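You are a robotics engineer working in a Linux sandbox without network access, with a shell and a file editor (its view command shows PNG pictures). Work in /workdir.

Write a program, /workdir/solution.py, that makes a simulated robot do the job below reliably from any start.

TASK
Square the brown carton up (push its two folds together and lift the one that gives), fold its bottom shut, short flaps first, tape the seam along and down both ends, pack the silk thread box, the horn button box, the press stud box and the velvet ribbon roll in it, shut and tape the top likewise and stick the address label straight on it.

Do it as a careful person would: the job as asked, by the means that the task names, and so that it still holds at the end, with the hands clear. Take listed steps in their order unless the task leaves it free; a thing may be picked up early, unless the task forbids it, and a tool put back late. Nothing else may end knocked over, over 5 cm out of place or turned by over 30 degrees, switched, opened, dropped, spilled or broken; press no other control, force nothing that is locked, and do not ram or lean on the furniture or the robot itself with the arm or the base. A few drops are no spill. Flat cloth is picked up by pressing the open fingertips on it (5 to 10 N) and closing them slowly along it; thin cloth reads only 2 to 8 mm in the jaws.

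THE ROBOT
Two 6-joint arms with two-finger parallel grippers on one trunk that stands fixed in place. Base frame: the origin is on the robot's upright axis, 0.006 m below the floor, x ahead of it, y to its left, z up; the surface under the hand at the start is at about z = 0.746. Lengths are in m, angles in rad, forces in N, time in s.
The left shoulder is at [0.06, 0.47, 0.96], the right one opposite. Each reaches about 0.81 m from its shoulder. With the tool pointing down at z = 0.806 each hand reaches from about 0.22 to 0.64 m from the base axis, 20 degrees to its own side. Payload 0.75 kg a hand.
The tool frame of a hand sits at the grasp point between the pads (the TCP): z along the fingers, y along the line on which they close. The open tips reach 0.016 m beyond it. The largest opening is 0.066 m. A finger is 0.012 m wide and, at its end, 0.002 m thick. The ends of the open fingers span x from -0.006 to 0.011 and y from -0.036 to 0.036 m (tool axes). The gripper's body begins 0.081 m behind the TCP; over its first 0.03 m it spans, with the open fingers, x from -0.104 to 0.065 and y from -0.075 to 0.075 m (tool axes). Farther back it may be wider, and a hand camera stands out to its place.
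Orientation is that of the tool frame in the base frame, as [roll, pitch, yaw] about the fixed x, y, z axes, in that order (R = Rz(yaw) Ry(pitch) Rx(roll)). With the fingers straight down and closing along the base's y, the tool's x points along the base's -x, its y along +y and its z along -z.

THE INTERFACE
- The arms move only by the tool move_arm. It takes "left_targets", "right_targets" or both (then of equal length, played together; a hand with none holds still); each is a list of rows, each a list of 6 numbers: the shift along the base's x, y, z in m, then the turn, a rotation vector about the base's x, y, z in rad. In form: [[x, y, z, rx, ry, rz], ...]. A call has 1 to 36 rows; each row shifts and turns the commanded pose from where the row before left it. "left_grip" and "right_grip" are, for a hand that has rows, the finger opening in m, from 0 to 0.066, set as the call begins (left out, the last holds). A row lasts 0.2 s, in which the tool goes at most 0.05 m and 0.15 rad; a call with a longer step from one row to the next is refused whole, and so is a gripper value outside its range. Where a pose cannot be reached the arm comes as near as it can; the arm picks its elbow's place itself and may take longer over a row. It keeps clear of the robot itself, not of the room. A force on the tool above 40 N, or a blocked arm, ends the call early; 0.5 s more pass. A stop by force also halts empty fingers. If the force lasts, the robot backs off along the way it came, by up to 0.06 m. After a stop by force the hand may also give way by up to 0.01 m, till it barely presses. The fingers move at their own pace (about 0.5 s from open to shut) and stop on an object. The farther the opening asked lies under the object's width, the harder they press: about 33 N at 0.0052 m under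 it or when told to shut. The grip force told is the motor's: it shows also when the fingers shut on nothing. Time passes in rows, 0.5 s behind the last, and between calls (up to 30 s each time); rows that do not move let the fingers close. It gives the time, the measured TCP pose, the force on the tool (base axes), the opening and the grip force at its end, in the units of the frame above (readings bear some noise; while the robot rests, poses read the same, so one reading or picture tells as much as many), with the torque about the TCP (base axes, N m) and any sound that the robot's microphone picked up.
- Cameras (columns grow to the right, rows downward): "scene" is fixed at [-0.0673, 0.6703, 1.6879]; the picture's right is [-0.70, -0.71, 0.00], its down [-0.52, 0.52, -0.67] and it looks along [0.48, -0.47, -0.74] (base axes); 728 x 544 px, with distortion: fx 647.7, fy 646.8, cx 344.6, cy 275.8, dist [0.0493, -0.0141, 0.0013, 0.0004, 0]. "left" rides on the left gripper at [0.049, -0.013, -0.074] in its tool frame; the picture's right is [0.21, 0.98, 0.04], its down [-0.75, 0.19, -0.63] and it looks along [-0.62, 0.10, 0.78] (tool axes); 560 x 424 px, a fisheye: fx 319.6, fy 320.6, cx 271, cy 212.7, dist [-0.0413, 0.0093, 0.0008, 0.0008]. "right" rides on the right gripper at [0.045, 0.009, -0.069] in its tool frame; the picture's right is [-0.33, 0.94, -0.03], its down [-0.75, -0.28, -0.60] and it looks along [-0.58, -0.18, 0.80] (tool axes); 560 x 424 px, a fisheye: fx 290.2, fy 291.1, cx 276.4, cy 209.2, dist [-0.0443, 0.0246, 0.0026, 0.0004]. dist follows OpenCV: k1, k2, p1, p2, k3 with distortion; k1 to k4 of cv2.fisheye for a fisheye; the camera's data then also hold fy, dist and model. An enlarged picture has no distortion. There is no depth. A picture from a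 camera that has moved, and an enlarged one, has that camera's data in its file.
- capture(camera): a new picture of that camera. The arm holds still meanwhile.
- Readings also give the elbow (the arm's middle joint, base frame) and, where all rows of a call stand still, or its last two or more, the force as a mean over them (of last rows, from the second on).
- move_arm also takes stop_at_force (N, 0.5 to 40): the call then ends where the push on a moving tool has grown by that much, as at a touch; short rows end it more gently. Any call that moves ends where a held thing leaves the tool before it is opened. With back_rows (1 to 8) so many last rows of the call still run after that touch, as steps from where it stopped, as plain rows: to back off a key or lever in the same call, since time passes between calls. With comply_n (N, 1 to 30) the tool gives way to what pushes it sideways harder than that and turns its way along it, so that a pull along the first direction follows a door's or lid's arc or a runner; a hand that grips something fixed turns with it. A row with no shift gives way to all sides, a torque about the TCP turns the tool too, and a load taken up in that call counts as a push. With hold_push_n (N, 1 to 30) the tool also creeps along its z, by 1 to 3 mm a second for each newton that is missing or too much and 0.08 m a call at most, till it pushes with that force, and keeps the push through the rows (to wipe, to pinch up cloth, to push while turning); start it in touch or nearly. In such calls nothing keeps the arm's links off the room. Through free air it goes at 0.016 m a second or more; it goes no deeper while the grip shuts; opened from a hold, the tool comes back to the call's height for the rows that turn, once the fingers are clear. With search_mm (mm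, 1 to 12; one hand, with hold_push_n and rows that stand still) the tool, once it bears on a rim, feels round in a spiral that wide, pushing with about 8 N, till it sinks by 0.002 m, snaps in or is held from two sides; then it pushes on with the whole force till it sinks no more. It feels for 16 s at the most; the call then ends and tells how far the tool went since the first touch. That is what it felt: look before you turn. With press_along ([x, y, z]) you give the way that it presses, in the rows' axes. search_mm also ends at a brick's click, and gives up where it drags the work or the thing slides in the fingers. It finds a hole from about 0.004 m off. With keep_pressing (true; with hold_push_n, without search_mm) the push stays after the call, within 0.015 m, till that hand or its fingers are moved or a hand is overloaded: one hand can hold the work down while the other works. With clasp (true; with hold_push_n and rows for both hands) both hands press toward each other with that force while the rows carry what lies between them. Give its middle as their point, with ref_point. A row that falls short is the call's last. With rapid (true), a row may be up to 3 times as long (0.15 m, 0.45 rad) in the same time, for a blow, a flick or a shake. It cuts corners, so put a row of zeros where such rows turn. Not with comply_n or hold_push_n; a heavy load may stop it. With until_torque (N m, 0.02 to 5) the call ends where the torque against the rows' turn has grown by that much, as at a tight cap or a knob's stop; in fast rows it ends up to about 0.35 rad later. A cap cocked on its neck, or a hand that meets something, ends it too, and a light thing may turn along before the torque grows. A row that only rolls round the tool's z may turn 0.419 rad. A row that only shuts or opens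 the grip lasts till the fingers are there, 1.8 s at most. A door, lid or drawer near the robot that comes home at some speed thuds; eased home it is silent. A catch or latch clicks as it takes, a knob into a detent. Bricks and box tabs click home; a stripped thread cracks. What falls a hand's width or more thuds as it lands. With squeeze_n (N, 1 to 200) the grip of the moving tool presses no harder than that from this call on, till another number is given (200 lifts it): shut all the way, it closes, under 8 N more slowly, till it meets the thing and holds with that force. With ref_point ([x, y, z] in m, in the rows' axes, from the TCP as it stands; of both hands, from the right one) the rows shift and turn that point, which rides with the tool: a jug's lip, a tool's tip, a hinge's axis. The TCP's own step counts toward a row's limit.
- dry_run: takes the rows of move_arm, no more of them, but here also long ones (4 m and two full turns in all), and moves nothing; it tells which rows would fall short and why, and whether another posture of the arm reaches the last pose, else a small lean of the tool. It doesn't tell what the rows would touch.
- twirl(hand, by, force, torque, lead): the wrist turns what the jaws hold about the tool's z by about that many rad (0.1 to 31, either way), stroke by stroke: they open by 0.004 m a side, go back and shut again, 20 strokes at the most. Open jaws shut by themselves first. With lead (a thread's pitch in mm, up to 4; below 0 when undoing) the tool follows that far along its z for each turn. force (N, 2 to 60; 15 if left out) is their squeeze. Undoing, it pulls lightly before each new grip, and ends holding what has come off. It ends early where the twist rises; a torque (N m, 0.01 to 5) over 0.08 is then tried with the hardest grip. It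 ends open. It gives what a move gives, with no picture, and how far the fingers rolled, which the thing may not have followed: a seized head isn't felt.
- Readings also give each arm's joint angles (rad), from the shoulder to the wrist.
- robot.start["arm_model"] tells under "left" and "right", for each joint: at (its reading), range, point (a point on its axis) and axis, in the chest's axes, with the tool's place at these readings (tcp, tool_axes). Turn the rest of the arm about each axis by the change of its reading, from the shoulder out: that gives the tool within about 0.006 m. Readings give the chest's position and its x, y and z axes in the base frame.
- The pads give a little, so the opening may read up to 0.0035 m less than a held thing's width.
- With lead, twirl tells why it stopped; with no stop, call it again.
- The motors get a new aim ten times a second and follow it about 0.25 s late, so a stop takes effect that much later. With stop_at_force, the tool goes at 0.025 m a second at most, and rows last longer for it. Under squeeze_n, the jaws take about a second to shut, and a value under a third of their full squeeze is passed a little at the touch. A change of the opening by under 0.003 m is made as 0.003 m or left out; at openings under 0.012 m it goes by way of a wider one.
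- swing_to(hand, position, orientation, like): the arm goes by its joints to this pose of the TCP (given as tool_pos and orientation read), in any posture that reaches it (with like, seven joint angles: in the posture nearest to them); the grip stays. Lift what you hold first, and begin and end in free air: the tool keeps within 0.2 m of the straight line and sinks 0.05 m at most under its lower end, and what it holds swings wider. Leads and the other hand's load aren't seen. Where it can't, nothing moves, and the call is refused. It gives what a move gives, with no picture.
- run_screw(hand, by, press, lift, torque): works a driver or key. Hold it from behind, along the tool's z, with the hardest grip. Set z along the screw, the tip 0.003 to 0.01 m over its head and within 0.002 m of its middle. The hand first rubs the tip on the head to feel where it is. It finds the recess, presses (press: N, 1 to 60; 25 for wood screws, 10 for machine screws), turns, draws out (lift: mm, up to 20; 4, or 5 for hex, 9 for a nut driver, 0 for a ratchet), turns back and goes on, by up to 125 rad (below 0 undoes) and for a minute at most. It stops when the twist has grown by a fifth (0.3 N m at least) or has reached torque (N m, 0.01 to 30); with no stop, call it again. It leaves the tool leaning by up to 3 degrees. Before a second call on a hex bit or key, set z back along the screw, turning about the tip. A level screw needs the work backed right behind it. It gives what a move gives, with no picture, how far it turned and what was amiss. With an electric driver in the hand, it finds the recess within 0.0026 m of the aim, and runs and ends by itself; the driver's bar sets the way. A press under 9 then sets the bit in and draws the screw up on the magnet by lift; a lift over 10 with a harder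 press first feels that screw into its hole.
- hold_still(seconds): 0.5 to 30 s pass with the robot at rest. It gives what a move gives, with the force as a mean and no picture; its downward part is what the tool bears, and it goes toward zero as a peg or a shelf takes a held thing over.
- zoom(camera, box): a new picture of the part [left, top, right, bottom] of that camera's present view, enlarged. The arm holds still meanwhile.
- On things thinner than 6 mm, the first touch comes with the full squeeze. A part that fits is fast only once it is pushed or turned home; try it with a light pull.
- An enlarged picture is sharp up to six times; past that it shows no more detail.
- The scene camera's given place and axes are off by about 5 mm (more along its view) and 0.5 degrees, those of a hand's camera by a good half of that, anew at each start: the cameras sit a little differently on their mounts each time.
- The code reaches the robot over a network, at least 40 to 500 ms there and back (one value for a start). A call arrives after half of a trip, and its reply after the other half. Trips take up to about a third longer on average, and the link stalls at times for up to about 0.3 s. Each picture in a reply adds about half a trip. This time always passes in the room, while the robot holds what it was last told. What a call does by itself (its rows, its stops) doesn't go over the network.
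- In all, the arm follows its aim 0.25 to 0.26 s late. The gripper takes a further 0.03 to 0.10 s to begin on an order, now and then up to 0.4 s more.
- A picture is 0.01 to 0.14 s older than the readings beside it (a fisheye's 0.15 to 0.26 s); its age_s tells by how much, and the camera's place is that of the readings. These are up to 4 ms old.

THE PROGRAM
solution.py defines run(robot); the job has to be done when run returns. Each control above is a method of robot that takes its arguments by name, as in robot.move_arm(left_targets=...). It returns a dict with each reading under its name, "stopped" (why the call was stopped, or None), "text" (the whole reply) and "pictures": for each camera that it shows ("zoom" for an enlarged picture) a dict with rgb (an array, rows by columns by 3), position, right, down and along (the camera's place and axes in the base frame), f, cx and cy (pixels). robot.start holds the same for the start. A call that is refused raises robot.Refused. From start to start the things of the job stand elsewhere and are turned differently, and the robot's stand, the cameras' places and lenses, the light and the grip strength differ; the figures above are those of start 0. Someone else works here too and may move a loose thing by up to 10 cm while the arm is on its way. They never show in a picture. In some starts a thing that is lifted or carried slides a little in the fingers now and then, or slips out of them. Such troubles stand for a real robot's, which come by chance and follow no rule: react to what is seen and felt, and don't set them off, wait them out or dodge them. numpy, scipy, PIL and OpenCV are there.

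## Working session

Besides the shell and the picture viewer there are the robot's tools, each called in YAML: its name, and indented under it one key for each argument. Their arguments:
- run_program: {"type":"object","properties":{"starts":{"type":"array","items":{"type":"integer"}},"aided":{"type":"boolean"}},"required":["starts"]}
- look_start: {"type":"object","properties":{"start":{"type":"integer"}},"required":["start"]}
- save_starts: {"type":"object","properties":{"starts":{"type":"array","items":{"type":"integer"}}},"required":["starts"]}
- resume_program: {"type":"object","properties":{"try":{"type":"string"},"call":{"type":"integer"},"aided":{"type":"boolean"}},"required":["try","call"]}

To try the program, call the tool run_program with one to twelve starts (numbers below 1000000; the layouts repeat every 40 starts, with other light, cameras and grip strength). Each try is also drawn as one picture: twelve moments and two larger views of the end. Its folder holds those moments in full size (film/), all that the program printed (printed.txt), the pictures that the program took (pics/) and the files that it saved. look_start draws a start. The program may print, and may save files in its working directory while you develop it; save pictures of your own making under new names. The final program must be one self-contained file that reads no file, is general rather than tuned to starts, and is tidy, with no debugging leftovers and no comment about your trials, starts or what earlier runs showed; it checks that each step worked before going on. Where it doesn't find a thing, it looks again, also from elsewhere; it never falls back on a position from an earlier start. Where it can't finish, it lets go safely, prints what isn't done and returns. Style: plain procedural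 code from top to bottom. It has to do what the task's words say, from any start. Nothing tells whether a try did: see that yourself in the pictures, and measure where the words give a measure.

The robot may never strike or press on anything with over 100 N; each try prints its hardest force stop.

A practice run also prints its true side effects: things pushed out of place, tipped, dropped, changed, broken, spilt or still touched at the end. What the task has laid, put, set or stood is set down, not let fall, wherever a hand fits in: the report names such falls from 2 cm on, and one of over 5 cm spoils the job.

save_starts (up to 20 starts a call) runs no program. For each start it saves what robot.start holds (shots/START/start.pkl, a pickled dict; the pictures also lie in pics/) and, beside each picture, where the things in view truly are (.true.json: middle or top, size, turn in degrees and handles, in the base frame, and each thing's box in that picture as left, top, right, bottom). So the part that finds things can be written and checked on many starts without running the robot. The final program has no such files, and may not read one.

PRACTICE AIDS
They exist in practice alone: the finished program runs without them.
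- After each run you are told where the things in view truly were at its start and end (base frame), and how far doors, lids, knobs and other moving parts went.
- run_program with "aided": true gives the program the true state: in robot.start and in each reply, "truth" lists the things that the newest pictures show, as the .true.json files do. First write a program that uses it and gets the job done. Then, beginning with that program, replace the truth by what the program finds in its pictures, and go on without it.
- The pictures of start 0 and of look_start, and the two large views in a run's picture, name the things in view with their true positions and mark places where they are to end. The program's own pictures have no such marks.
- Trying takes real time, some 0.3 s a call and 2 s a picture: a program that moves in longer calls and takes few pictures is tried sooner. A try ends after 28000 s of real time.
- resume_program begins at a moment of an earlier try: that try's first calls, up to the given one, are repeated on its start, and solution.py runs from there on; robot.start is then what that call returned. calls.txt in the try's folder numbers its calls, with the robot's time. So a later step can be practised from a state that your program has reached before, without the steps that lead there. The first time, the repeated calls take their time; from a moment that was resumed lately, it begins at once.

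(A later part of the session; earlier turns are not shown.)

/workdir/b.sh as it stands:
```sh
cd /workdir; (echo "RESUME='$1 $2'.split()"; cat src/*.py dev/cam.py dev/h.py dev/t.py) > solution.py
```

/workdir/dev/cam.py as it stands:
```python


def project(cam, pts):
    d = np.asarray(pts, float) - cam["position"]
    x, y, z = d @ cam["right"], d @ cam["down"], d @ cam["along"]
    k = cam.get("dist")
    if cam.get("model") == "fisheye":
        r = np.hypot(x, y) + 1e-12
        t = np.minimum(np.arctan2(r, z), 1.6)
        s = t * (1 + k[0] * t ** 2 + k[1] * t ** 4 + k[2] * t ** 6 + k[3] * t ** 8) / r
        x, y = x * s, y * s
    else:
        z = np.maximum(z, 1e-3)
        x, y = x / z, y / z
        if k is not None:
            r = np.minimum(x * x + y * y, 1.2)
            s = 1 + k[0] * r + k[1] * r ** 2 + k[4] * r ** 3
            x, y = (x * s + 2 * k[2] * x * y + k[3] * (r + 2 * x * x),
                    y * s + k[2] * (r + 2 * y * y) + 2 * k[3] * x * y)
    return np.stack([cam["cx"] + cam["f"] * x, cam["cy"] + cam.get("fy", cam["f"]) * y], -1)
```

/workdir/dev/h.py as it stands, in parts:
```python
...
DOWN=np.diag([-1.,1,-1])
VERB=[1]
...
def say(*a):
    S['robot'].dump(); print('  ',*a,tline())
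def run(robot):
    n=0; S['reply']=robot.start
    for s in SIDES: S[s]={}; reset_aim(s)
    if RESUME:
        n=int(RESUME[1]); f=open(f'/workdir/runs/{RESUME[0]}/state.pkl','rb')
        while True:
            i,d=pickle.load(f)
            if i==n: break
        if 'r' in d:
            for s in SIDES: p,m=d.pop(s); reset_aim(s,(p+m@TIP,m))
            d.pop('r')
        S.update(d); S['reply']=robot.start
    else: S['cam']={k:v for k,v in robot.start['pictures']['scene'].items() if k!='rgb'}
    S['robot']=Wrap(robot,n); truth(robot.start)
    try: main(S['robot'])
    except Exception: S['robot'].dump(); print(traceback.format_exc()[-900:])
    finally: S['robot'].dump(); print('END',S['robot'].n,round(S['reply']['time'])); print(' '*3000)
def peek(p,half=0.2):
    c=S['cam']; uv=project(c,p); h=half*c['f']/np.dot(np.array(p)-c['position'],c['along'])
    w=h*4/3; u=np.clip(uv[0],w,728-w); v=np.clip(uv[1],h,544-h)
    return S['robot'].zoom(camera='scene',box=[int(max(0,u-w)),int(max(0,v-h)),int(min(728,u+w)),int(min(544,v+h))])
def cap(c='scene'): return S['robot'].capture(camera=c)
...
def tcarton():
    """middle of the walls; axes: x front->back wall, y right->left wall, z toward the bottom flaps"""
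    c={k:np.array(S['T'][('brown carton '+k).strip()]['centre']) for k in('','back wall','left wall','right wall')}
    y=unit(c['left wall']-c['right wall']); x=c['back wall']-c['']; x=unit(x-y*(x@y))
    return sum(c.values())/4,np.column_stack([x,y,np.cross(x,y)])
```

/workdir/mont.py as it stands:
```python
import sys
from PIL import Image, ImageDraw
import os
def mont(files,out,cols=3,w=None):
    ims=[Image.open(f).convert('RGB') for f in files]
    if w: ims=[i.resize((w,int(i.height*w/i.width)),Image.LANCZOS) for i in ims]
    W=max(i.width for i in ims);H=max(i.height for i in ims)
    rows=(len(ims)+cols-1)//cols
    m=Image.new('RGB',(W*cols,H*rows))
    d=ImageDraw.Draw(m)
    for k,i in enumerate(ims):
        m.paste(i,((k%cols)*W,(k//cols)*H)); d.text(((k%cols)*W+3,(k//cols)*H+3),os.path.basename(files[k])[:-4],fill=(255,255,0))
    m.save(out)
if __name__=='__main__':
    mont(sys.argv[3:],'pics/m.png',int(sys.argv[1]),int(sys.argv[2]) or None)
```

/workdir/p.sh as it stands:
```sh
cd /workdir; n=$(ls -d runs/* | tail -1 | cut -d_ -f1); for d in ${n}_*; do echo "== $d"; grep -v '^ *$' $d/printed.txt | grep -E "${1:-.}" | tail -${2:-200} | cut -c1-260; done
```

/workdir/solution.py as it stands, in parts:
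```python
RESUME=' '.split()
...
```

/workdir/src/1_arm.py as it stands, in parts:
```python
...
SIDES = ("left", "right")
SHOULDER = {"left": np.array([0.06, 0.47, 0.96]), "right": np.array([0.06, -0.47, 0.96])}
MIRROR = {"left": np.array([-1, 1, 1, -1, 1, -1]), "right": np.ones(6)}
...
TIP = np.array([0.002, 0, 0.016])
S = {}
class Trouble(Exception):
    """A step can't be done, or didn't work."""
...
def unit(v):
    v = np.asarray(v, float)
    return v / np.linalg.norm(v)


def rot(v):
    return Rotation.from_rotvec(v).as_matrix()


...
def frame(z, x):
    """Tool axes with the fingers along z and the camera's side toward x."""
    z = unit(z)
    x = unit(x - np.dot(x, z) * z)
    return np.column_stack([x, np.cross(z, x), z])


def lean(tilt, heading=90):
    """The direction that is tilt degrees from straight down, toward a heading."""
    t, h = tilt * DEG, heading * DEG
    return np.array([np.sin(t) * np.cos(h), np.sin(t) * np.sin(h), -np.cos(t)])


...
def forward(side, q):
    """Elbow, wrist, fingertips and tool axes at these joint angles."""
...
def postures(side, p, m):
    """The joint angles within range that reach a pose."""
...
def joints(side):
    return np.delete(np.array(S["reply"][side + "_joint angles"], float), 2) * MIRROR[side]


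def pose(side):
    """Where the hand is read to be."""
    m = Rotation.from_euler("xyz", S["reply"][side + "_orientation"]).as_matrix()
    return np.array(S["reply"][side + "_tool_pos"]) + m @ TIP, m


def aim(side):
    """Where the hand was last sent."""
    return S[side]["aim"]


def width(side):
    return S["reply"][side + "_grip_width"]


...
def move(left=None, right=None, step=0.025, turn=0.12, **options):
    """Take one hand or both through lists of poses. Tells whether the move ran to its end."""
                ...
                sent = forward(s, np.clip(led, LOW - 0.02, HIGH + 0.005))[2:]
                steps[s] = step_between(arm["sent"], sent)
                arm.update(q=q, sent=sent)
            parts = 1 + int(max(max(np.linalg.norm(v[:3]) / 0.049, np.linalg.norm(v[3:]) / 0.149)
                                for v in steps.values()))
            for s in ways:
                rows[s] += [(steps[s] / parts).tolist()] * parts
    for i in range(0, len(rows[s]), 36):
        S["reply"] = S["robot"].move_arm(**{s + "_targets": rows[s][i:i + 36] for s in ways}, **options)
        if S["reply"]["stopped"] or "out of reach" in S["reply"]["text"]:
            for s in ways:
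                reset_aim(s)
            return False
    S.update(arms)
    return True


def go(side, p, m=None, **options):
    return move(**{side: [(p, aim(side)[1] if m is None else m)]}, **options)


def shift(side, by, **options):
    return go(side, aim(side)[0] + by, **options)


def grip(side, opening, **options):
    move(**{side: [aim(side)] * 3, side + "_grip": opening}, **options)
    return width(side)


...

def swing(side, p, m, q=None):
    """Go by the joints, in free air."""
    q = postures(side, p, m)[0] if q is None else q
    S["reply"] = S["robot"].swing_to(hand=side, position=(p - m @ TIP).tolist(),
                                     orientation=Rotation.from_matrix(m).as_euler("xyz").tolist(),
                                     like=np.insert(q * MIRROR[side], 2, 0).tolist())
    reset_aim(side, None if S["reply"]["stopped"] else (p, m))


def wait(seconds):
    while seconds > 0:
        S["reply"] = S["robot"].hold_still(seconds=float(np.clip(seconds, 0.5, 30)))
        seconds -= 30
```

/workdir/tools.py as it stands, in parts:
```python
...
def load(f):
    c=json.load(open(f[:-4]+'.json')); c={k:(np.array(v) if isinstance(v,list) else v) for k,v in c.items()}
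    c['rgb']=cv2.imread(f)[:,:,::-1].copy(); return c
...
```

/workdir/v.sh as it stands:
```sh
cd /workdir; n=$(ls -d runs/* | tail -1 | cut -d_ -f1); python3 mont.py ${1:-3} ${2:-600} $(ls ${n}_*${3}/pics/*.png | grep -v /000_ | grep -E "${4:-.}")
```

```bash
cd /workdir && sh p.sh
```

```text
== runs/026_start2
cam edge 0 35 [5, (-5, 17), (5, -9)]
cam edge 0.02 35 [5, (-5, 14), (6, -9)]
cam edge 0.02 8 [1, (-2, 16), (3, -7)]
dummy edge 0.02 -8 [1, (-3, 16), (3, -9)]
dummy edge 0.02 -25 [3, (-4, 14), (4, -11)]
outer 0 30 [1, (-2, 17), (3, -11)]
outer 0.03 30 [8, (-6, 12), (9, -4)]
outer 0.03 8 [2, (-4, 12), (4, -4)]
END 56 78
```

```bash
cd /workdir && cat > dev/t.py <<'E'
def main(robot):
    VERB[0]=0
    for name in ('left wall','left bottom flap','back bottom flap','back top flap','back wall'):
        name='brown carton '+name
        cap(); c=np.array(S['T'][name]['centre']); r=unit((c-SHOULDER['right'])*[1,1,0]); u=-np.cross(Z,r)
        m=frame(lean(15,90),-Y)
        go('right',c+Z*0.06,m)
        go('right',c+Z*0.03,m,right_grip=0); go('right',c-Z*0.012,step=0.008); o=[round(1000*(pose('right')[0]-c)[2])]
        for d in(0.02,-0.02):
            c0=np.array(S['T'][name]['centre']); shift('right',u*d,step=0.005)
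            o+=[(round(1000*(pose('right')[0]-aim('right')[0])@u),round(1000*(S['T'][name]['centre']-c0)@u))]
        print(name,o); shift('right',Z*0.04)
E
sh b.sh
```

```text
(no output)
```

run_program:
  starts: [7]
  aided: true

```text
start 7: the program ran to its end; ended at 57 s after 35 calls; force stops 0; side effects: none; picture: runs/027_start7/film.png
truly, at the start (base frame, m): brown carton middle [0.463, -0.104, 0.755], turned -96.0 degrees; silk thread box middle [0.341, 0.15, 0.769], turned -164.0 degrees; brown carton inside top [0.418, -0.099, 0.831], turned -96.0 degrees; horn button box middle [0.383, 0.252, 0.768], turned 92.0 degrees; press stud box middle [0.545, 0.231, 0.766], turned -151.0 degrees; velvet ribbon roll middle [0.431, 0.134, 0.768], turned 23.0 degrees; address label middle [0.559, 0.113, 0.828], turned -96.0 degrees; brown carton left bottom flap middle [0.381, -0.066, 0.761], turned to 0.0 degrees (shut 90.0, open 0.0); brown carton front bottom flap middle [0.374, -0.095, 0.755], turned to 0.0 degrees (shut 90.0, open 0.0); brown carton left wall middle [0.465, -0.074, 0.761], turned to 2.0 degrees (shut 90.0, open 0.0); brown carton back bottom flap middle [0.36, -0.244, 0.764], turned to 0.0 degrees (shut 90.0, open 0.0); black project board middle [0.45, -0.178, 0.747], turned -96.0 degrees; brown carton right bottom flap middle [0.361, -0.275, 0.757], turned to -0.0 degrees (shut 90.0, open 0.0); brown carton back wall middle [0.448, -0.253, 0.764], turned to 178.0 degrees (shut 90.0, open 0.0); brown carton right wall middle [0.445, -0.283, 0.757], turned to 2.0 degrees (shut 90.0, open 0.0); brown carton left top flap middle [0.55, -0.082, 0.761], turned to 0.0 degrees (shut 90.0, open 0.0)
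truly, at the end (base frame, m): brown carton middle [0.483, -0.107, 0.755], turned -97.0 degrees; silk thread box middle [0.341, 0.15, 0.769], turned -164.0 degrees; brown carton inside top [0.439, -0.101, 0.831], turned -97.0 degrees; horn button box middle [0.383, 0.252, 0.768], turned 92.0 degrees; press stud box middle [0.545, 0.231, 0.766], turned -151.0 degrees; velvet ribbon roll middle [0.431, 0.134, 0.768], turned 23.0 degrees; address label middle [0.559, 0.113, 0.828], turned -96.0 degrees; brown carton back wall middle [0.464, -0.255, 0.764], turned to 178.0 degrees (shut 90.0, open 0.0); brown carton right wall middle [0.46, -0.286, 0.757], turned to 2.0 degrees (shut 90.0, open 0.0); brown carton back bottom flap middle [0.376, -0.244, 0.764], turned to 0.4 degrees (shut 90.0, open 0.0); brown carton right bottom flap middle [0.376, -0.274, 0.757], turned to 0.0 degrees (shut 90.0, open 0.0); brown carton back top flap middle [0.552, -0.267, 0.764], turned to 0.4 degrees (shut 90.0, open 0.0); black project board middle [0.45, -0.178, 0.747], turned -96.0 degrees; brown carton right top flap middle [0.544, -0.296, 0.757], turned to 0.0 degrees (shut 90.0, open 0.0); brown carton front bottom flap middle [0.395, -0.095, 0.755], turned to -0.0 degrees (shut 90.0, open 0.0); brown carton front top flap middle [0.571, -0.118, 0.755], turned to 0.0 degrees (shut 90.0, open 0.0)
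truly, parts that move: brown carton left bottom flap turns from 90 (shut) to 0 (open) degrees: 0 at the start, 0 to 0.4 on the way, 0.4 at the end; brown carton front bottom flap turns from 90 (shut) to 0 (open) degrees: 0 at the start, 0 to 0 on the way, -0 at the end; brown carton left wall turns from 90 (shut) to 0 (open) degrees: 2 at the start, 2 to 2 on the way, 2 at the end; brown carton back bottom flap turns from 90 (shut) to 0 (open) degrees: 0 at the start, 0 to 0.4 on the way, 0.4 at the end; brown carton right bottom flap turns from 90 (shut) to 0 (open) degrees: -0 at the start, -0 to -0 on the way, 0 at the end; brown carton back wall turns from 90 (shut) to 0 (open) degrees: 178 at the start, 178 to 178 on the way, 178 at the end; brown carton right wall turns from 90 (shut) to 0 (open) degrees: 2 at the start, 2 to 2 on the way, 2 at the end; brown carton left top flap turns from 90 (shut) to 0 (open) degrees: 0 at the start, 0 to 0 on the way, 0 at the end
```

```bash
cd /workdir && sh p.sh
```

```text
== runs/027_start7
brown carton left wall [5, (-7, 11), (5, -7)]
brown carton left bottom flap [4, (-6, 16), (4, -9)]
brown carton back bottom flap [2, (-5, 14), (1, -12)]
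brown carton back top flap [3, (-5, 12), (2, -10)]
brown carton back wall [3, (-5, 14), (2, -12)]
END 35 57
```

```bash
cd /workdir && cat > dev/t.py <<'E'
def main(robot):
    def both(d,i=0,**k): move([(aim('left')[0]+d-y*i,aim('left')[1])],[(aim('right')[0]+d+y*i,aim('right')[1])],**k)
    for w,dz,dx in ((0.008,0,-0.015),(0,0.055,0.015),(0.008,0.055,-0.015),(0,0,0.015)):
        VERB[0]=0
        c,K=tcarton(); y=K[:,1]; x=np.cross(y,Z); C=np.column_stack([x,y,Z])
        move([(c+y*0.135+Z*dz,aim('left')[1])],[(c-y*0.135+Z*dz,aim('right')[1])],left_grip=w,right_grip=w); say(w,dz); VERB[0]=1
        both(x*0,0.029,step=0.006)
        both(x*dx,step=0.005)
        cap('left'); cap('right')
        both(x*0,-0.029)
E
sh b.sh 021_start7 109
```

```text
(no output)
```

resume_program:
  try: "021_start7"
  call: 109
  aided: true

```text
start 7: the program ran to its end; ended at 168 s after 8 calls; force stops 0; side effects: swap carton right is still touched; swap carton left is still touched; picture: runs/028_start7/film.png
truly, at the start (base frame, m): brown carton middle [0.463, -0.104, 0.755], turned -96.0 degrees; silk thread box middle [0.341, 0.15, 0.769], turned -164.0 degrees; brown carton inside top [0.418, -0.099, 0.831], turned -96.0 degrees; horn button box middle [0.383, 0.252, 0.768], turned 92.0 degrees; press stud box middle [0.545, 0.231, 0.766], turned -151.0 degrees; velvet ribbon roll middle [0.431, 0.134, 0.768], turned 23.0 degrees; address label middle [0.559, 0.113, 0.828], turned -96.0 degrees; brown carton left bottom flap middle [0.381, -0.066, 0.761], turned to 0.0 degrees (shut 90.0, open 0.0); brown carton front bottom flap middle [0.374, -0.095, 0.755], turned to 0.0 degrees (shut 90.0, open 0.0); brown carton left wall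 middle [0.465, -0.074, 0.761], turned to 2.0 degrees (shut 90.0, open 0.0); brown carton back bottom flap middle [0.36, -0.244, 0.764], turned to 0.0 degrees (shut 90.0, open 0.0); black project board middle [0.45, -0.178, 0.747], turned -96.0 degrees; brown carton right bottom flap middle [0.361, -0.275, 0.757], turned to -0.0 degrees (shut 90.0, open 0.0); brown carton back wall middle [0.448, -0.253, 0.764], turned to 178.0 degrees (shut 90.0, open 0.0); brown carton right wall middle [0.445, -0.283, 0.757], turned to 2.0 degrees (shut 90.0, open 0.0); brown carton left top flap middle [0.55, -0.082, 0.761], turned to 0.0 degrees (shut 90.0, open 0.0)
truly, at the end (base frame, m): brown carton middle [0.437, -0.218, 0.755], turned -111.0 degrees; silk thread box middle [0.342, 0.15, 0.769], turned -164.0 degrees; horn button box middle [0.383, 0.252, 0.768], turned 92.0 degrees; press stud box middle [0.545, 0.231, 0.766], turned -151.0 degrees; velvet ribbon roll middle [0.431, 0.134, 0.768], turned 23.0 degrees; address label middle [0.558, 0.116, 0.828], turned -98.0 degrees; brown carton right wall middle [0.4, -0.317, 0.832], turned to 90.8 degrees (shut 90.0, open 0.0); brown carton left wall middle [0.475, -0.116, 0.832], turned to 90.8 degrees (shut 90.0, open 0.0); brown carton right bottom flap middle [0.321, -0.287, 0.832], turned to -0.0 degrees (shut 90.0, open 0.0); brown carton left bottom flap middle [0.396, -0.087, 0.832], turned to 0.0 degrees (shut 90.0, open 0.0); brown carton right top flap middle [0.48, -0.346, 0.832], turned to -0.0 degrees (shut 90.0, open 0.0); brown carton left top flap middle [0.555, -0.146, 0.832], turned to 0.0 degrees (shut 90.0, open 0.0); brown carton back wall middle [0.438, -0.215, 0.908], turned to 89.2 degrees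 (shut 90.0, open 0.0); brown carton back bottom flap middle [0.355, -0.184, 0.908], turned to 0.0 degrees (shut 90.0, open 0.0); brown carton back top flap middle [0.521, -0.247, 0.908], turned to 0.0 degrees (shut 90.0, open 0.0); black project board middle [0.451, -0.178, 0.747], turned -96.0 degrees
truly, parts that move: brown carton left bottom flap turns from 90 (shut) to 0 (open) degrees: 0 at the start, 0 to 0 on the way, 0 at the end; brown carton front bottom flap turns from 90 (shut) to 0 (open) degrees: 0 at the start, 0 to 0.4 on the way, 0.4 at the end; brown carton left wall turns from 90 (shut) to 0 (open) degrees: 2 at the start, 2 to 91.7 on the way, 90.8 at the end; brown carton back bottom flap turns from 90 (shut) to 0 (open) degrees: 0 at the start, 0 to 0 on the way, 0 at the end; brown carton right bottom flap turns from 90 (shut) to 0 (open) degrees: -0 at the start, -0 to -0 on the way, -0 at the end; brown carton back wall turns from 90 (shut) to 0 (open) degrees: 178 at the start, 88.3 to 178 on the way, 89.2 at the end; brown carton right wall turns from 90 (shut) to 0 (open) degrees: 2 at the start, 2 to 91.7 on the way, 90.8 at the end; brown carton left top flap turns from 90 (shut) to 0 (open) degrees: 0 at the start, 0 to 0 on the way, 0 at the end
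```

```bash
cd /workdir && sh p.sh; sh v.sh 4 400 "" "left|right"
```

```text
== runs/028_start7
   0.008 0 
111 L[ 477 -116 829] e[ 8 7 -3] 1d F[-9 15 2] g7.8 R[ 401 -329 831] e[ 1 -5 -1] 1d F[-7 -7 2] g7.8   | c[436,-222,755] y-110 t0 RW=92 
112 L[ 465 -111 827] e[10 8 -4] 1d F[13 -6 -5] g7.8 R[ 387 -322 828] e[ 1 -3 -3] 1d F[ 4 -6 -5] g7.8   | c[436,-220,755] y-110 t0 RW=91 
   0 0.055 | c[436,-220,755] y-110 t0 RW=90 
117 L[ 480 -113 884] e[ 7 7 -3] 1d F[-8 15 2] g0.0 R[ 402 -324 884] e[ 1 -5 -2] 1d F[-7 -7 2] g0.0   | c[437,-218,755] y-111 t0 RW=91 
Traceback (most recent call last):
  File "solution.py", line 274, in run
    try: main(S['robot'])
         ~~~~^^^^^^^^^^^^
  File "solution.py", line 302, in main
    both(x*dx,step=0.005)
    ~~~~^^^^^^^^^^^^^^^^^
  File "solution.py", line 296, in both
    def both(d,i=0,**k): move([(aim('left')[0]+d-y*i,aim('left')[1])],[(aim('right')[0]+d+y*i,aim('right')[1])],**k)
                         ~~~~^^^^^^^^^^^^^^^^^^^^^^^^^^^^^^^^^^^^^^^^^^^^^^^^^^^^^^^^^^^^^^^^^^^^^^^^^^^^^^^^^^^^^^^
  File "solution.py", line 143, in move
    q = posture(s, *arm["aim"], arm["q"])
  File "solution.py", line 88, in posture
    raise Trouble(f"the {side} hand can't reach {np.round(p, 3)}")
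<run_path>.Trouble: the left hand can't reach [ 0.487 -0.125  0.887]
END 117 168
```

```bash
cd /workdir && cat > dev/t.py <<'E'
def main(robot):
    def both(d,i=0,**k): move([(aim('left')[0]+d-y*i,aim('left')[1])],[(aim('right')[0]+d+y*i,aim('right')[1])],**k)
    c,K=tcarton(); y=K[:,1]; x=np.cross(y,Z); C=np.column_stack([x,y,Z])
    both(x*-0.015,step=0.005)
    both(x*-0.015,step=0.005)
    both(Z*0.012,step=0.005)
    both(Z*0.012,step=0.005)
    cap('left'); cap('right')
E
sh b.sh 028_start7 117
```

```text
(no output)
```

resume_program:
  try: "028_start7"
  call: 117
  aided: true

```text
start 7: the program ran to its end; ended at 176 s after 6 calls; force stops 0; side effects: swap carton right is still touched; swap carton back is still touched; picture: runs/029_start7/film.png
truly, at the start (base frame, m): brown carton middle [0.463, -0.104, 0.755], turned -96.0 degrees; silk thread box middle [0.341, 0.15, 0.769], turned -164.0 degrees; brown carton inside top [0.418, -0.099, 0.831], turned -96.0 degrees; horn button box middle [0.383, 0.252, 0.768], turned 92.0 degrees; press stud box middle [0.545, 0.231, 0.766], turned -151.0 degrees; velvet ribbon roll middle [0.431, 0.134, 0.768], turned 23.0 degrees; address label middle [0.559, 0.113, 0.828], turned -96.0 degrees; brown carton left bottom flap middle [0.381, -0.066, 0.761], turned to 0.0 degrees (shut 90.0, open 0.0); brown carton front bottom flap middle [0.374, -0.095, 0.755], turned to 0.0 degrees (shut 90.0, open 0.0); brown carton left wall middle [0.465, -0.074, 0.761], turned to 2.0 degrees (shut 90.0, open 0.0); brown carton back bottom flap middle [0.36, -0.244, 0.764], turned to 0.0 degrees (shut 90.0, open 0.0); black project board middle [0.45, -0.178, 0.747], turned -96.0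 degrees; brown carton right bottom flap middle [0.361, -0.275, 0.757], turned to -0.0 degrees (shut 90.0, open 0.0); brown carton back wall middle [0.448, -0.253, 0.764], turned to 178.0 degrees (shut 90.0, open 0.0); brown carton right wall middle [0.445, -0.283, 0.757], turned to 2.0 degrees (shut 90.0, open 0.0); brown carton left top flap middle [0.55, -0.082, 0.761], turned to 0.0 degrees (shut 90.0, open 0.0)
truly, at the end (base frame, m): brown carton middle [0.438, -0.216, 0.755], turned -111.0 degrees; silk thread box middle [0.342, 0.15, 0.769], turned -164.0 degrees; horn button box middle [0.383, 0.252, 0.768], turned 92.0 degrees; press stud box middle [0.545, 0.231, 0.766], turned -151.0 degrees; velvet ribbon roll middle [0.431, 0.134, 0.768], turned 23.0 degrees; address label middle [0.558, 0.116, 0.828], turned -98.0 degrees; brown carton right wall middle [0.399, -0.316, 0.832], turned to 89.7 degrees (shut 90.0, open 0.0); brown carton left wall middle [0.476, -0.116, 0.832], turned to 89.7 degrees (shut 90.0, open 0.0); brown carton right bottom flap middle [0.32, -0.285, 0.831], turned to -0.0 degrees (shut 90.0, open 0.0); brown carton left bottom flap middle [0.397, -0.086, 0.832], turned to 0.0 degrees (shut 90.0, open 0.0); brown carton back wall middle [0.437, -0.216, 0.908], turned to 90.3 degrees (shut 90.0, open 0.0); brown carton back bottom flap middle [0.354, -0.184, 0.908], turned to 0.0 degrees (shut 90.0, open 0.0); brown carton right top flap middle [0.478, -0.346, 0.831], turned to -0.0 degrees (shut 90.0, open 0.0); brown carton left top flap middle [0.555, -0.147, 0.832], turned to 0.0 degrees (shut 90.0, open 0.0); brown carton back top flap middle [0.52, -0.248, 0.908], turned to 0.0 degrees (shut 90.0, open 0.0); black project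 board middle [0.451, -0.178, 0.747], turned -96.0 degrees
truly, parts that move: brown carton left bottom flap turns from 90 (shut) to 0 (open) degrees: 0 at the start, 0 to 0 on the way, 0 at the end; brown carton front bottom flap turns from 90 (shut) to 0 (open) degrees: 0 at the start, 0 to 0.4 on the way, 0.4 at the end; brown carton left wall turns from 90 (shut) to 0 (open) degrees: 2 at the start, 2 to 91.7 on the way, 89.7 at the end; brown carton back bottom flap turns from 90 (shut) to 0 (open) degrees: 0 at the start, 0 to 0 on the way, 0 at the end; brown carton right bottom flap turns from 90 (shut) to 0 (open) degrees: -0 at the start, -0 to -0 on the way, -0 at the end; brown carton back wall turns from 90 (shut) to 0 (open) degrees: 178 at the start, 88.3 to 178 on the way, 90.3 at the end; brown carton right wall turns from 90 (shut) to 0 (open) degrees: 2 at the start, 2 to 91.7 on the way, 89.7 at the end; brown carton left top flap turns from 90 (shut) to 0 (open) degrees: 0 at the start, 0 to 0 on the way, 0 at the end
```

```bash
cd /workdir && sh p.sh; sh v.sh 4 400 "" "left|right"
```

```text
== runs/029_start7
118 L[ 467 -107 883] e[ 8 7 -4] 1d F[10 -4 -3] g0.0 R[ 387 -317 885] e[ 1 -4 -2] 1d F[ 5 -6 -3] g0.0   | c[437,-217,755] y-111 t0 RW=91 
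119 L[ 453 -103 883] e[ 9 7 -4] 1d F[13 -6 -2] g0.0 R[ 373 -312 885] e[ 1 -4 -2] 1d F[ 4 -5 -3] g0.0   
120 L[ 455 -103 897] e[10 7 -2] 1d F[ 2 5 -3] g0.0 R[ 372 -311 895] e[ 0 -3 -3] 1d F[-3 -4 -6] g0.0   | c[438,-216,755] y-111 t0 RW=90 
121 L[ 445 -109 911] e[1 0 0] 0d F[ 1 0 -5] g0.0 R[ 372 -310 909] e[ 0 -1 -1] 0d F[ 0 0 -5] g0.0   
END 123 174
```

```bash
cd /workdir && cat > dev/t.py <<'E'
def main(robot):
    c,K=tcarton(); y=K[:,1]; x=np.cross(y,Z); C=np.column_stack([x,y,Z])
    shift('left',[-0.1,0.25,0.08])
    def at(h,C,b,r,w,t=None):
        t=b if t is None else t
        m=C@rot(Y*t*D)@rot(Z*30*D)@frame(X,-Y)
        return h+C@rot(Y*b*D)@X*-r+C@rot(Y*t*D)@Z*w/2,m
    h=c+C@[-0.0505,0,0.076]
    p,m=at(h,C,-7,0.1,0.05,45); shift('right',Z*0.04,right_grip=0.05)
    print(postures('right',p,m))
    swing('right',p+Z*0.08,m)
    move(right=[(p,m),at(h,C,-10,0.055,0.05,45)]+[at(h,C,b,0.05,0.05,45) for b in(10,30,45)],step=0.01)
    move(right=[at(h,C,45,0.05,0.0)],right_grip=0.0,step=0.01); grip('right',0); peek(c,0.25)
    move(right=[at(h+Z*0.03,C,55,0.05,0.0)],step=0.01)
    move(right=[at(h+Z*0.06+x*0.02,C,70,0.05,0.0)],step=0.01)
    move(right=[at(h+Z*0.09+x*0.04,C,90,0.05,0.0)],step=0.01); peek(c+Z*0.05,0.25)
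    h2=np.array([0.44,-0.14,h[2]+0.09]); I=np.eye(3)
    move(right=[at(h2,I,100,0.05,0.0)],step=0.01); wait(2); peek(c+Z*0.05,0.25); say(tcarton())
E
sh b.sh 021_start7 104
```

```text
(no output)
```

resume_program:
  try: "021_start7"
  call: 104
  aided: true

```text
start 7: the program ran to its end; ended at 145 s after 0 calls; force stops 0; side effects: none; picture: runs/030_start7/film.png
truly, at the start (base frame, m): brown carton middle [0.463, -0.104, 0.755], turned -96.0 degrees; silk thread box middle [0.341, 0.15, 0.769], turned -164.0 degrees; brown carton inside top [0.418, -0.099, 0.831], turned -96.0 degrees; horn button box middle [0.383, 0.252, 0.768], turned 92.0 degrees; press stud box middle [0.545, 0.231, 0.766], turned -151.0 degrees; velvet ribbon roll middle [0.431, 0.134, 0.768], turned 23.0 degrees; address label middle [0.559, 0.113, 0.828], turned -96.0 degrees; brown carton left bottom flap middle [0.381, -0.066, 0.761], turned to 0.0 degrees (shut 90.0, open 0.0); brown carton front bottom flap middle [0.374, -0.095, 0.755], turned to 0.0 degrees (shut 90.0, open 0.0); brown carton left wall middle [0.465, -0.074, 0.761], turned to 2.0 degrees (shut 90.0, open 0.0); brown carton back bottom flap middle [0.36, -0.244, 0.764], turned to 0.0 degrees (shut 90.0, open 0.0); black project board middle [0.45, -0.178, 0.747], turned -96.0 degrees; brown carton right bottom flap middle [0.361, -0.275, 0.757], turned to -0.0 degrees (shut 90.0, open 0.0); brown carton back wall middle [0.448, -0.253, 0.764], turned to 178.0 degrees (shut 90.0, open 0.0); brown carton right wall middle [0.445, -0.283, 0.757], turned to 2.0 degrees (shut 90.0, open 0.0); brown carton left top flap middle [0.55, -0.082, 0.761], turned to 0.0 degrees (shut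 90.0, open 0.0)
truly, at the end (base frame, m): brown carton middle [0.434, -0.226, 0.755], turned -109.0 degrees; silk thread box middle [0.342, 0.15, 0.769], turned -164.0 degrees; horn button box middle [0.383, 0.252, 0.768], turned 92.0 degrees; press stud box middle [0.545, 0.231, 0.766], turned -151.0 degrees; velvet ribbon roll middle [0.431, 0.134, 0.768], turned 23.0 degrees; address label middle [0.558, 0.116, 0.828], turned -98.0 degrees; brown carton back wall middle [0.435, -0.221, 0.908], turned to 88.3 degrees (shut 90.0, open 0.0); brown carton left wall middle [0.47, -0.123, 0.832], turned to 91.7 degrees (shut 90.0, open 0.0); brown carton back bottom flap middle [0.351, -0.192, 0.908], turned to 0.0 degrees (shut 90.0, open 0.0); brown carton back top flap middle [0.519, -0.251, 0.908], turned to 0.0 degrees (shut 90.0, open 0.0); brown carton left bottom flap middle [0.389, -0.095, 0.832], turned to 0.0 degrees (shut 90.0, open 0.0); brown carton right wall middle [0.4, -0.325, 0.832], turned to 91.7 degrees (shut 90.0, open 0.0); brown carton right bottom flap middle [0.319, -0.297, 0.832], turned to -0.0 degrees (shut 90.0, open 0.0); brown carton right top flap middle [0.48, -0.352, 0.832], turned to -0.0 degrees (shut 90.0, open 0.0); black project board middle [0.451, -0.178, 0.747], turned -96.0 degrees; brown carton front bottom flap middle [0.35, -0.197, 0.755], turned to 0.4 degrees (shut 90.0, open 0.0)
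truly, parts that move: brown carton left bottom flap turns from 90 (shut) to 0 (open) degrees: 0 at the start, 0 to 0 on the way, 0 at the end; brown carton front bottom flap turns from 90 (shut) to 0 (open) degrees: 0 at the start, 0 to 0.4 on the way, 0.4 at the end; brown carton left wall turns from 90 (shut) to 0 (open) degrees: 2 at the start, 2 to 91.7 on the way, 91.7 at the end; brown carton back bottom flap turns from 90 (shut) to 0 (open) degrees: 0 at the start, 0 to 0 on the way, 0 at the end; brown carton right bottom flap turns from 90 (shut) to 0 (open) degrees: -0 at the start, -0 to -0 on the way, -0 at the end; brown carton back wall turns from 90 (shut) to 0 (open) degrees: 178 at the start, 88.3 to 178 on the way, 88.3 at the end; brown carton right wall turns from 90 (shut) to 0 (open) degrees: 2 at the start, 2 to 91.7 on the way, 91.7 at the end; brown carton left top flap turns from 90 (shut) to 0 (open) degrees: 0 at the start, 0 to 0 on the way, 0 at the end
```

```bash
cd /workdir && sh p.sh; sh v.sh 3 500
```

```text
== runs/030_start7
Traceback (most recent call last):
  File "solution.py", line 274, in run
    try: main(S['robot'])
         ~~~~^^^^^^^^^^^^
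  File "solution.py", line 297, in main
    shift('left',[-0.1,0.25,0.08])
    ~~~~~^^^^^^^^^^^^^^^^^^^^^^^^^
  File "solution.py", line 169, in shift
    return go(side, aim(side)[0] + by, **options)
  File "solution.py", line 165, in go
    return move(**{side: [(p, aim(side)[1] if m is None else m)]}, **options)
  File "solution.py", line 143, in move
    q = posture(s, *arm["aim"], arm["q"])
  File "solution.py", line 88, in posture
    raise Trouble(f"the {side} hand can't reach {np.round(p, 3)}")
<run_path>.Trouble: the left hand can't reach [ 0.42  -0.041  0.931]
END 104 145
```

```bash
cd /workdir && python3 - <<'E'
s=open('src/1_arm.py').read()
s=s.replace('''def wait(seconds):''','''def travel(side, p, m, q=None, **options):
    """Go through free air with all joints turning evenly."""
    if q is None:
        found = postures(side, p, m)
        if not found:
            raise Trouble(f"the {side} hand can't reach {np.round(p, 3)}")
        q = found[0]
    now = S[side]["q"]
    if q[4] * now[4] < 0 or abs(now[4]) < 0.12:
        swing(side, p, m, q)
        return go(side, p, m, **options)
    n = int(np.abs(q - now).max() / 0.1) + 2
    return move(**{side: [forward(side, v)[2:] for v in np.linspace(now, q, n)[1:]]}, step=0.045, turn=0.145, **options)


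def wait(seconds):''').replace('''    q = postures(side, p, m)[0] if q is None else q
''','').replace("def swing(side, p, m, q=None):","def swing(side, p, m, q):")
open('src/1_arm.py','w').write(s)
s=open('dev/t.py').read()
s=s.replace("shift('left',[-0.1,0.25,0.08])","shift('left',[0,0,0.04]); travel('left',np.array([0.35,0.3,1.02]),DOWN)").replace("swing('right',","travel('right',")
open('dev/t.py','w').write(s)
E
cat > dev/dry.py <<'E'
import sys,os,io,contextlib,json,glob
os.chdir('/tmp'); G={}; exec(compile(open('/workdir/solution.py').read(),'/workdir/solution.py','exec'),G); globals().update(G)
class Fake:
    class Refused(Exception): pass
    def __init__(s,start):
        if RESUME:
            f=open(f'/workdir/runs/{RESUME[0]}/state.pkl','rb')
            while True:
                i,d=pickle.load(f)
                if i==int(RESUME[1]): break
            s.start=d.get('reply',d.get('r'))
        else:
            s.start=pickle.load(open(f'/workdir/shots/{start}/start.pkl','rb')); s.start['truth']=sum([(lambda t:t if isinstance(t,list) else t['things'])(json.load(open(f))) for f in glob.glob(f'/workdir/shots/{start}/pics/*.true.json')],[])
        s.r=dict(s.start,stopped=None,text=''); s.cmd={}
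    def put(s,h,p,m,near):
        s.cmd[h]=p,m; s.r[h+'_tool_pos']=p; s.r[h+'_orientation']=Rotation.from_matrix(m).as_euler('xyz')
        qs=postures(h,p+m@TIP,m)
        if qs: s.r[h+'_joint angles']=np.insert(min(qs,key=lambda q:abs(q-near).sum())*MIRROR[h],2,0)
    def move_arm(s,**k):
        s.r=dict(s.r)
        for h in SIDES:
            if h+'_targets' in k:
                p,m=s.cmd.get(h,(S[h]['sent'][0]-S[h]['sent'][1]@TIP,S[h]['sent'][1]))
                for r in k[h+'_targets']: p=p+r[:3]; m=rot(r[3:])@m
                s.put(h,p,m,S[h]['q']); n=len(k[h+'_targets'])
                if h+'_grip' in k: s.r[h+'_grip_width']=max(0.003,k[h+'_grip'])
        s.r['time']+=0.2*n+0.8
        return s.r
    def swing_to(s,hand,position,orientation,like):
        s.r=dict(s.r); s.put(hand,np.array(position),Rotation.from_euler('xyz',orientation).as_matrix(),np.delete(like,2)*MIRROR[hand]); return s.r
    def __getattr__(s,k): return lambda **kw:s.r
o=io.StringIO(); G['DRY']=True
with contextlib.redirect_stdout(o): run(Fake(int(sys.argv[1]) if len(sys.argv)>1 else 7))
t=o.getvalue().strip().split('\n'); print('\n'.join(l[:200] for l in (t if os.environ.get('V') else t[-16:] if any('Trouble' in l or 'Error' in l for l in t) else t[-1:]) if '^^' not in l))
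E
cat > b.sh <<'E'
cd /workdir; (echo "RESUME='$1 $2'.split(); DRY=False"; cat src/*.py dev/cam.py dev/h.py dev/t.py) > solution.py; python3 dev/dry.py $ST
E
sh b.sh 021_start7 104
```

```text
END 119 174
```

resume_program:
  try: "021_start7"
  call: 104
  aided: true

```text
start 7: the program ran to its end; ended at 180 s after 15 calls; force stops 0; side effects: none; picture: runs/031_start7/film.png
truly, at the start (base frame, m): brown carton middle [0.463, -0.104, 0.755], turned -96.0 degrees; silk thread box middle [0.341, 0.15, 0.769], turned -164.0 degrees; brown carton inside top [0.418, -0.099, 0.831], turned -96.0 degrees; horn button box middle [0.383, 0.252, 0.768], turned 92.0 degrees; press stud box middle [0.545, 0.231, 0.766], turned -151.0 degrees; velvet ribbon roll middle [0.431, 0.134, 0.768], turned 23.0 degrees; address label middle [0.559, 0.113, 0.828], turned -96.0 degrees; brown carton left bottom flap middle [0.381, -0.066, 0.761], turned to 0.0 degrees (shut 90.0, open 0.0); brown carton front bottom flap middle [0.374, -0.095, 0.755], turned to 0.0 degrees (shut 90.0, open 0.0); brown carton left wall middle [0.465, -0.074, 0.761], turned to 2.0 degrees (shut 90.0, open 0.0); brown carton back bottom flap middle [0.36, -0.244, 0.764], turned to 0.0 degrees (shut 90.0, open 0.0); black project board middle [0.45, -0.178, 0.747], turned -96.0 degrees; brown carton right bottom flap middle [0.361, -0.275, 0.757], turned to -0.0 degrees (shut 90.0, open 0.0); brown carton back wall middle [0.448, -0.253, 0.764], turned to 178.0 degrees (shut 90.0, open 0.0); brown carton right wall middle [0.445, -0.283, 0.757], turned to 2.0 degrees (shut 90.0, open 0.0); brown carton left top flap middle [0.55, -0.082, 0.761], turned to 0.0 degrees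 (shut 90.0, open 0.0)
truly, at the end (base frame, m): brown carton middle [0.46, -0.235, 0.755], turned -109.0 degrees; silk thread box middle [0.342, 0.15, 0.769], turned -164.0 degrees; brown carton inside top [0.418, -0.22, 0.831], turned -109.0 degrees; horn button box middle [0.383, 0.252, 0.768], turned 92.0 degrees; press stud box middle [0.545, 0.231, 0.766], turned -151.0 degrees; velvet ribbon roll middle [0.431, 0.134, 0.768], turned 23.0 degrees; address label middle [0.558, 0.116, 0.828], turned -98.0 degrees; brown carton back wall middle [0.461, -0.231, 0.908], turned to 88.8 degrees (shut 90.0, open 0.0); brown carton back bottom flap middle [0.377, -0.203, 0.909], turned to -0.2 degrees (shut 90.0, open 0.0); brown carton back top flap middle [0.545, -0.26, 0.908], turned to 0.0 degrees (shut 90.0, open 0.0); brown carton left wall middle [0.495, -0.132, 0.832], turned to 91.2 degrees (shut 90.0, open 0.0); brown carton left bottom flap middle [0.415, -0.104, 0.832], turned to 0.0 degrees (shut 90.0, open 0.0); brown carton left top flap middle [0.576, -0.16, 0.832], turned to 0.0 degrees (shut 90.0, open 0.0); brown carton right wall middle [0.426, -0.334, 0.832], turned to 91.2 degrees (shut 90.0, open 0.0); brown carton right bottom flap middle [0.346, -0.307, 0.832], turned to -0.0 degrees (shut 90.0, open 0.0); black project board middle [0.451, -0.178, 0.747], turned -96.0 degrees
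truly, parts that move: brown carton left bottom flap turns from 90 (shut) to 0 (open) degrees: 0 at the start, 0 to 0 on the way, 0 at the end; brown carton front bottom flap turns from 90 (shut) to 0 (open) degrees: 0 at the start, 0 to 0.4 on the way, 0.4 at the end; brown carton left wall turns from 90 (shut) to 0 (open) degrees: 2 at the start, 2 to 91.7 on the way, 91.2 at the end; brown carton back bottom flap turns from 90 (shut) to 0 (open) degrees: 0 at the start, -0.2 to 0 on the way, -0.2 at the end; brown carton right bottom flap turns from 90 (shut) to 0 (open) degrees: -0 at the start, -0 to -0 on the way, -0 at the end; brown carton back wall turns from 90 (shut) to 0 (open) degrees: 178 at the start, 88.3 to 178 on the way, 88.8 at the end; brown carton right wall turns from 90 (shut) to 0 (open) degrees: 2 at the start, 2 to 91.7 on the way, 91.2 at the end; brown carton left top flap turns from 90 (shut) to 0 (open) degrees: 0 at the start, 0 to 0 on the way, 0 at the end
```

```bash
cd /workdir && sh p.sh; sh v.sh 3 500
```

```text
== runs/031_start7
105 L[ 463 -148 991] e[ 1 -2 53] 1d F[ 0 0 -4] g20.4   | c[434,-226,755] y-109 t0 RW=92 
106 L[ 352 300 1073] e[ 2 0 53] 0d F[ 7 -4 3] g20.4   
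[array([ 1.2028, -0.0577,  2.4366, -1.4927,  0.6393,  0.9768]), array([ 1.2028, -0.0577,  2.4366,  1.6489, -0.6393, -2.1648])]
107 R[ 394 -307 1050] e[ 3 1 11] 2d F[ 1 1 -5] g48.9   
108 R[ 312 -179 1002] e[3 1 9] 2d F[ 2 6 -1] g48.9   
109 R[ 372 -199 968] e[1 2 7] 2d F[ 0 2 -4] g48.9   | c[460,-235,755] y-109 t0 RW=91 
110 R[ 355 -194 952] e[2 2 9] 2d F[0 0 3] g0.0   
111 R[ 355 -194 952] e[1 2 9] 2d F[ 0 -1 3] g0.0   
113 R[ 362 -197 987] e[2 1 8] 2d F[ 0 0 -4] g0.0   
114 R[ 392 -207 1024] e[2 1 9] 2d F[-5 -4 -3] g0.0   
115 R[ 426 -220 1057] e[1 1 9] 2d F[-6 -2 -4] g0.0   
117 R[ 451 -139 1057] e[ 2 1 10] 2d F[-10 -5 -5] g0.0   
   (array([ 0.4605, -0.233 ,  0.8317]), array([[-0.0021,  0.3232, -0.9463],
       [ 0.0007,  0.9463,  0.3232],
       [ 1.    ,  0.    , -0.0023]])) 
END 119 180
```

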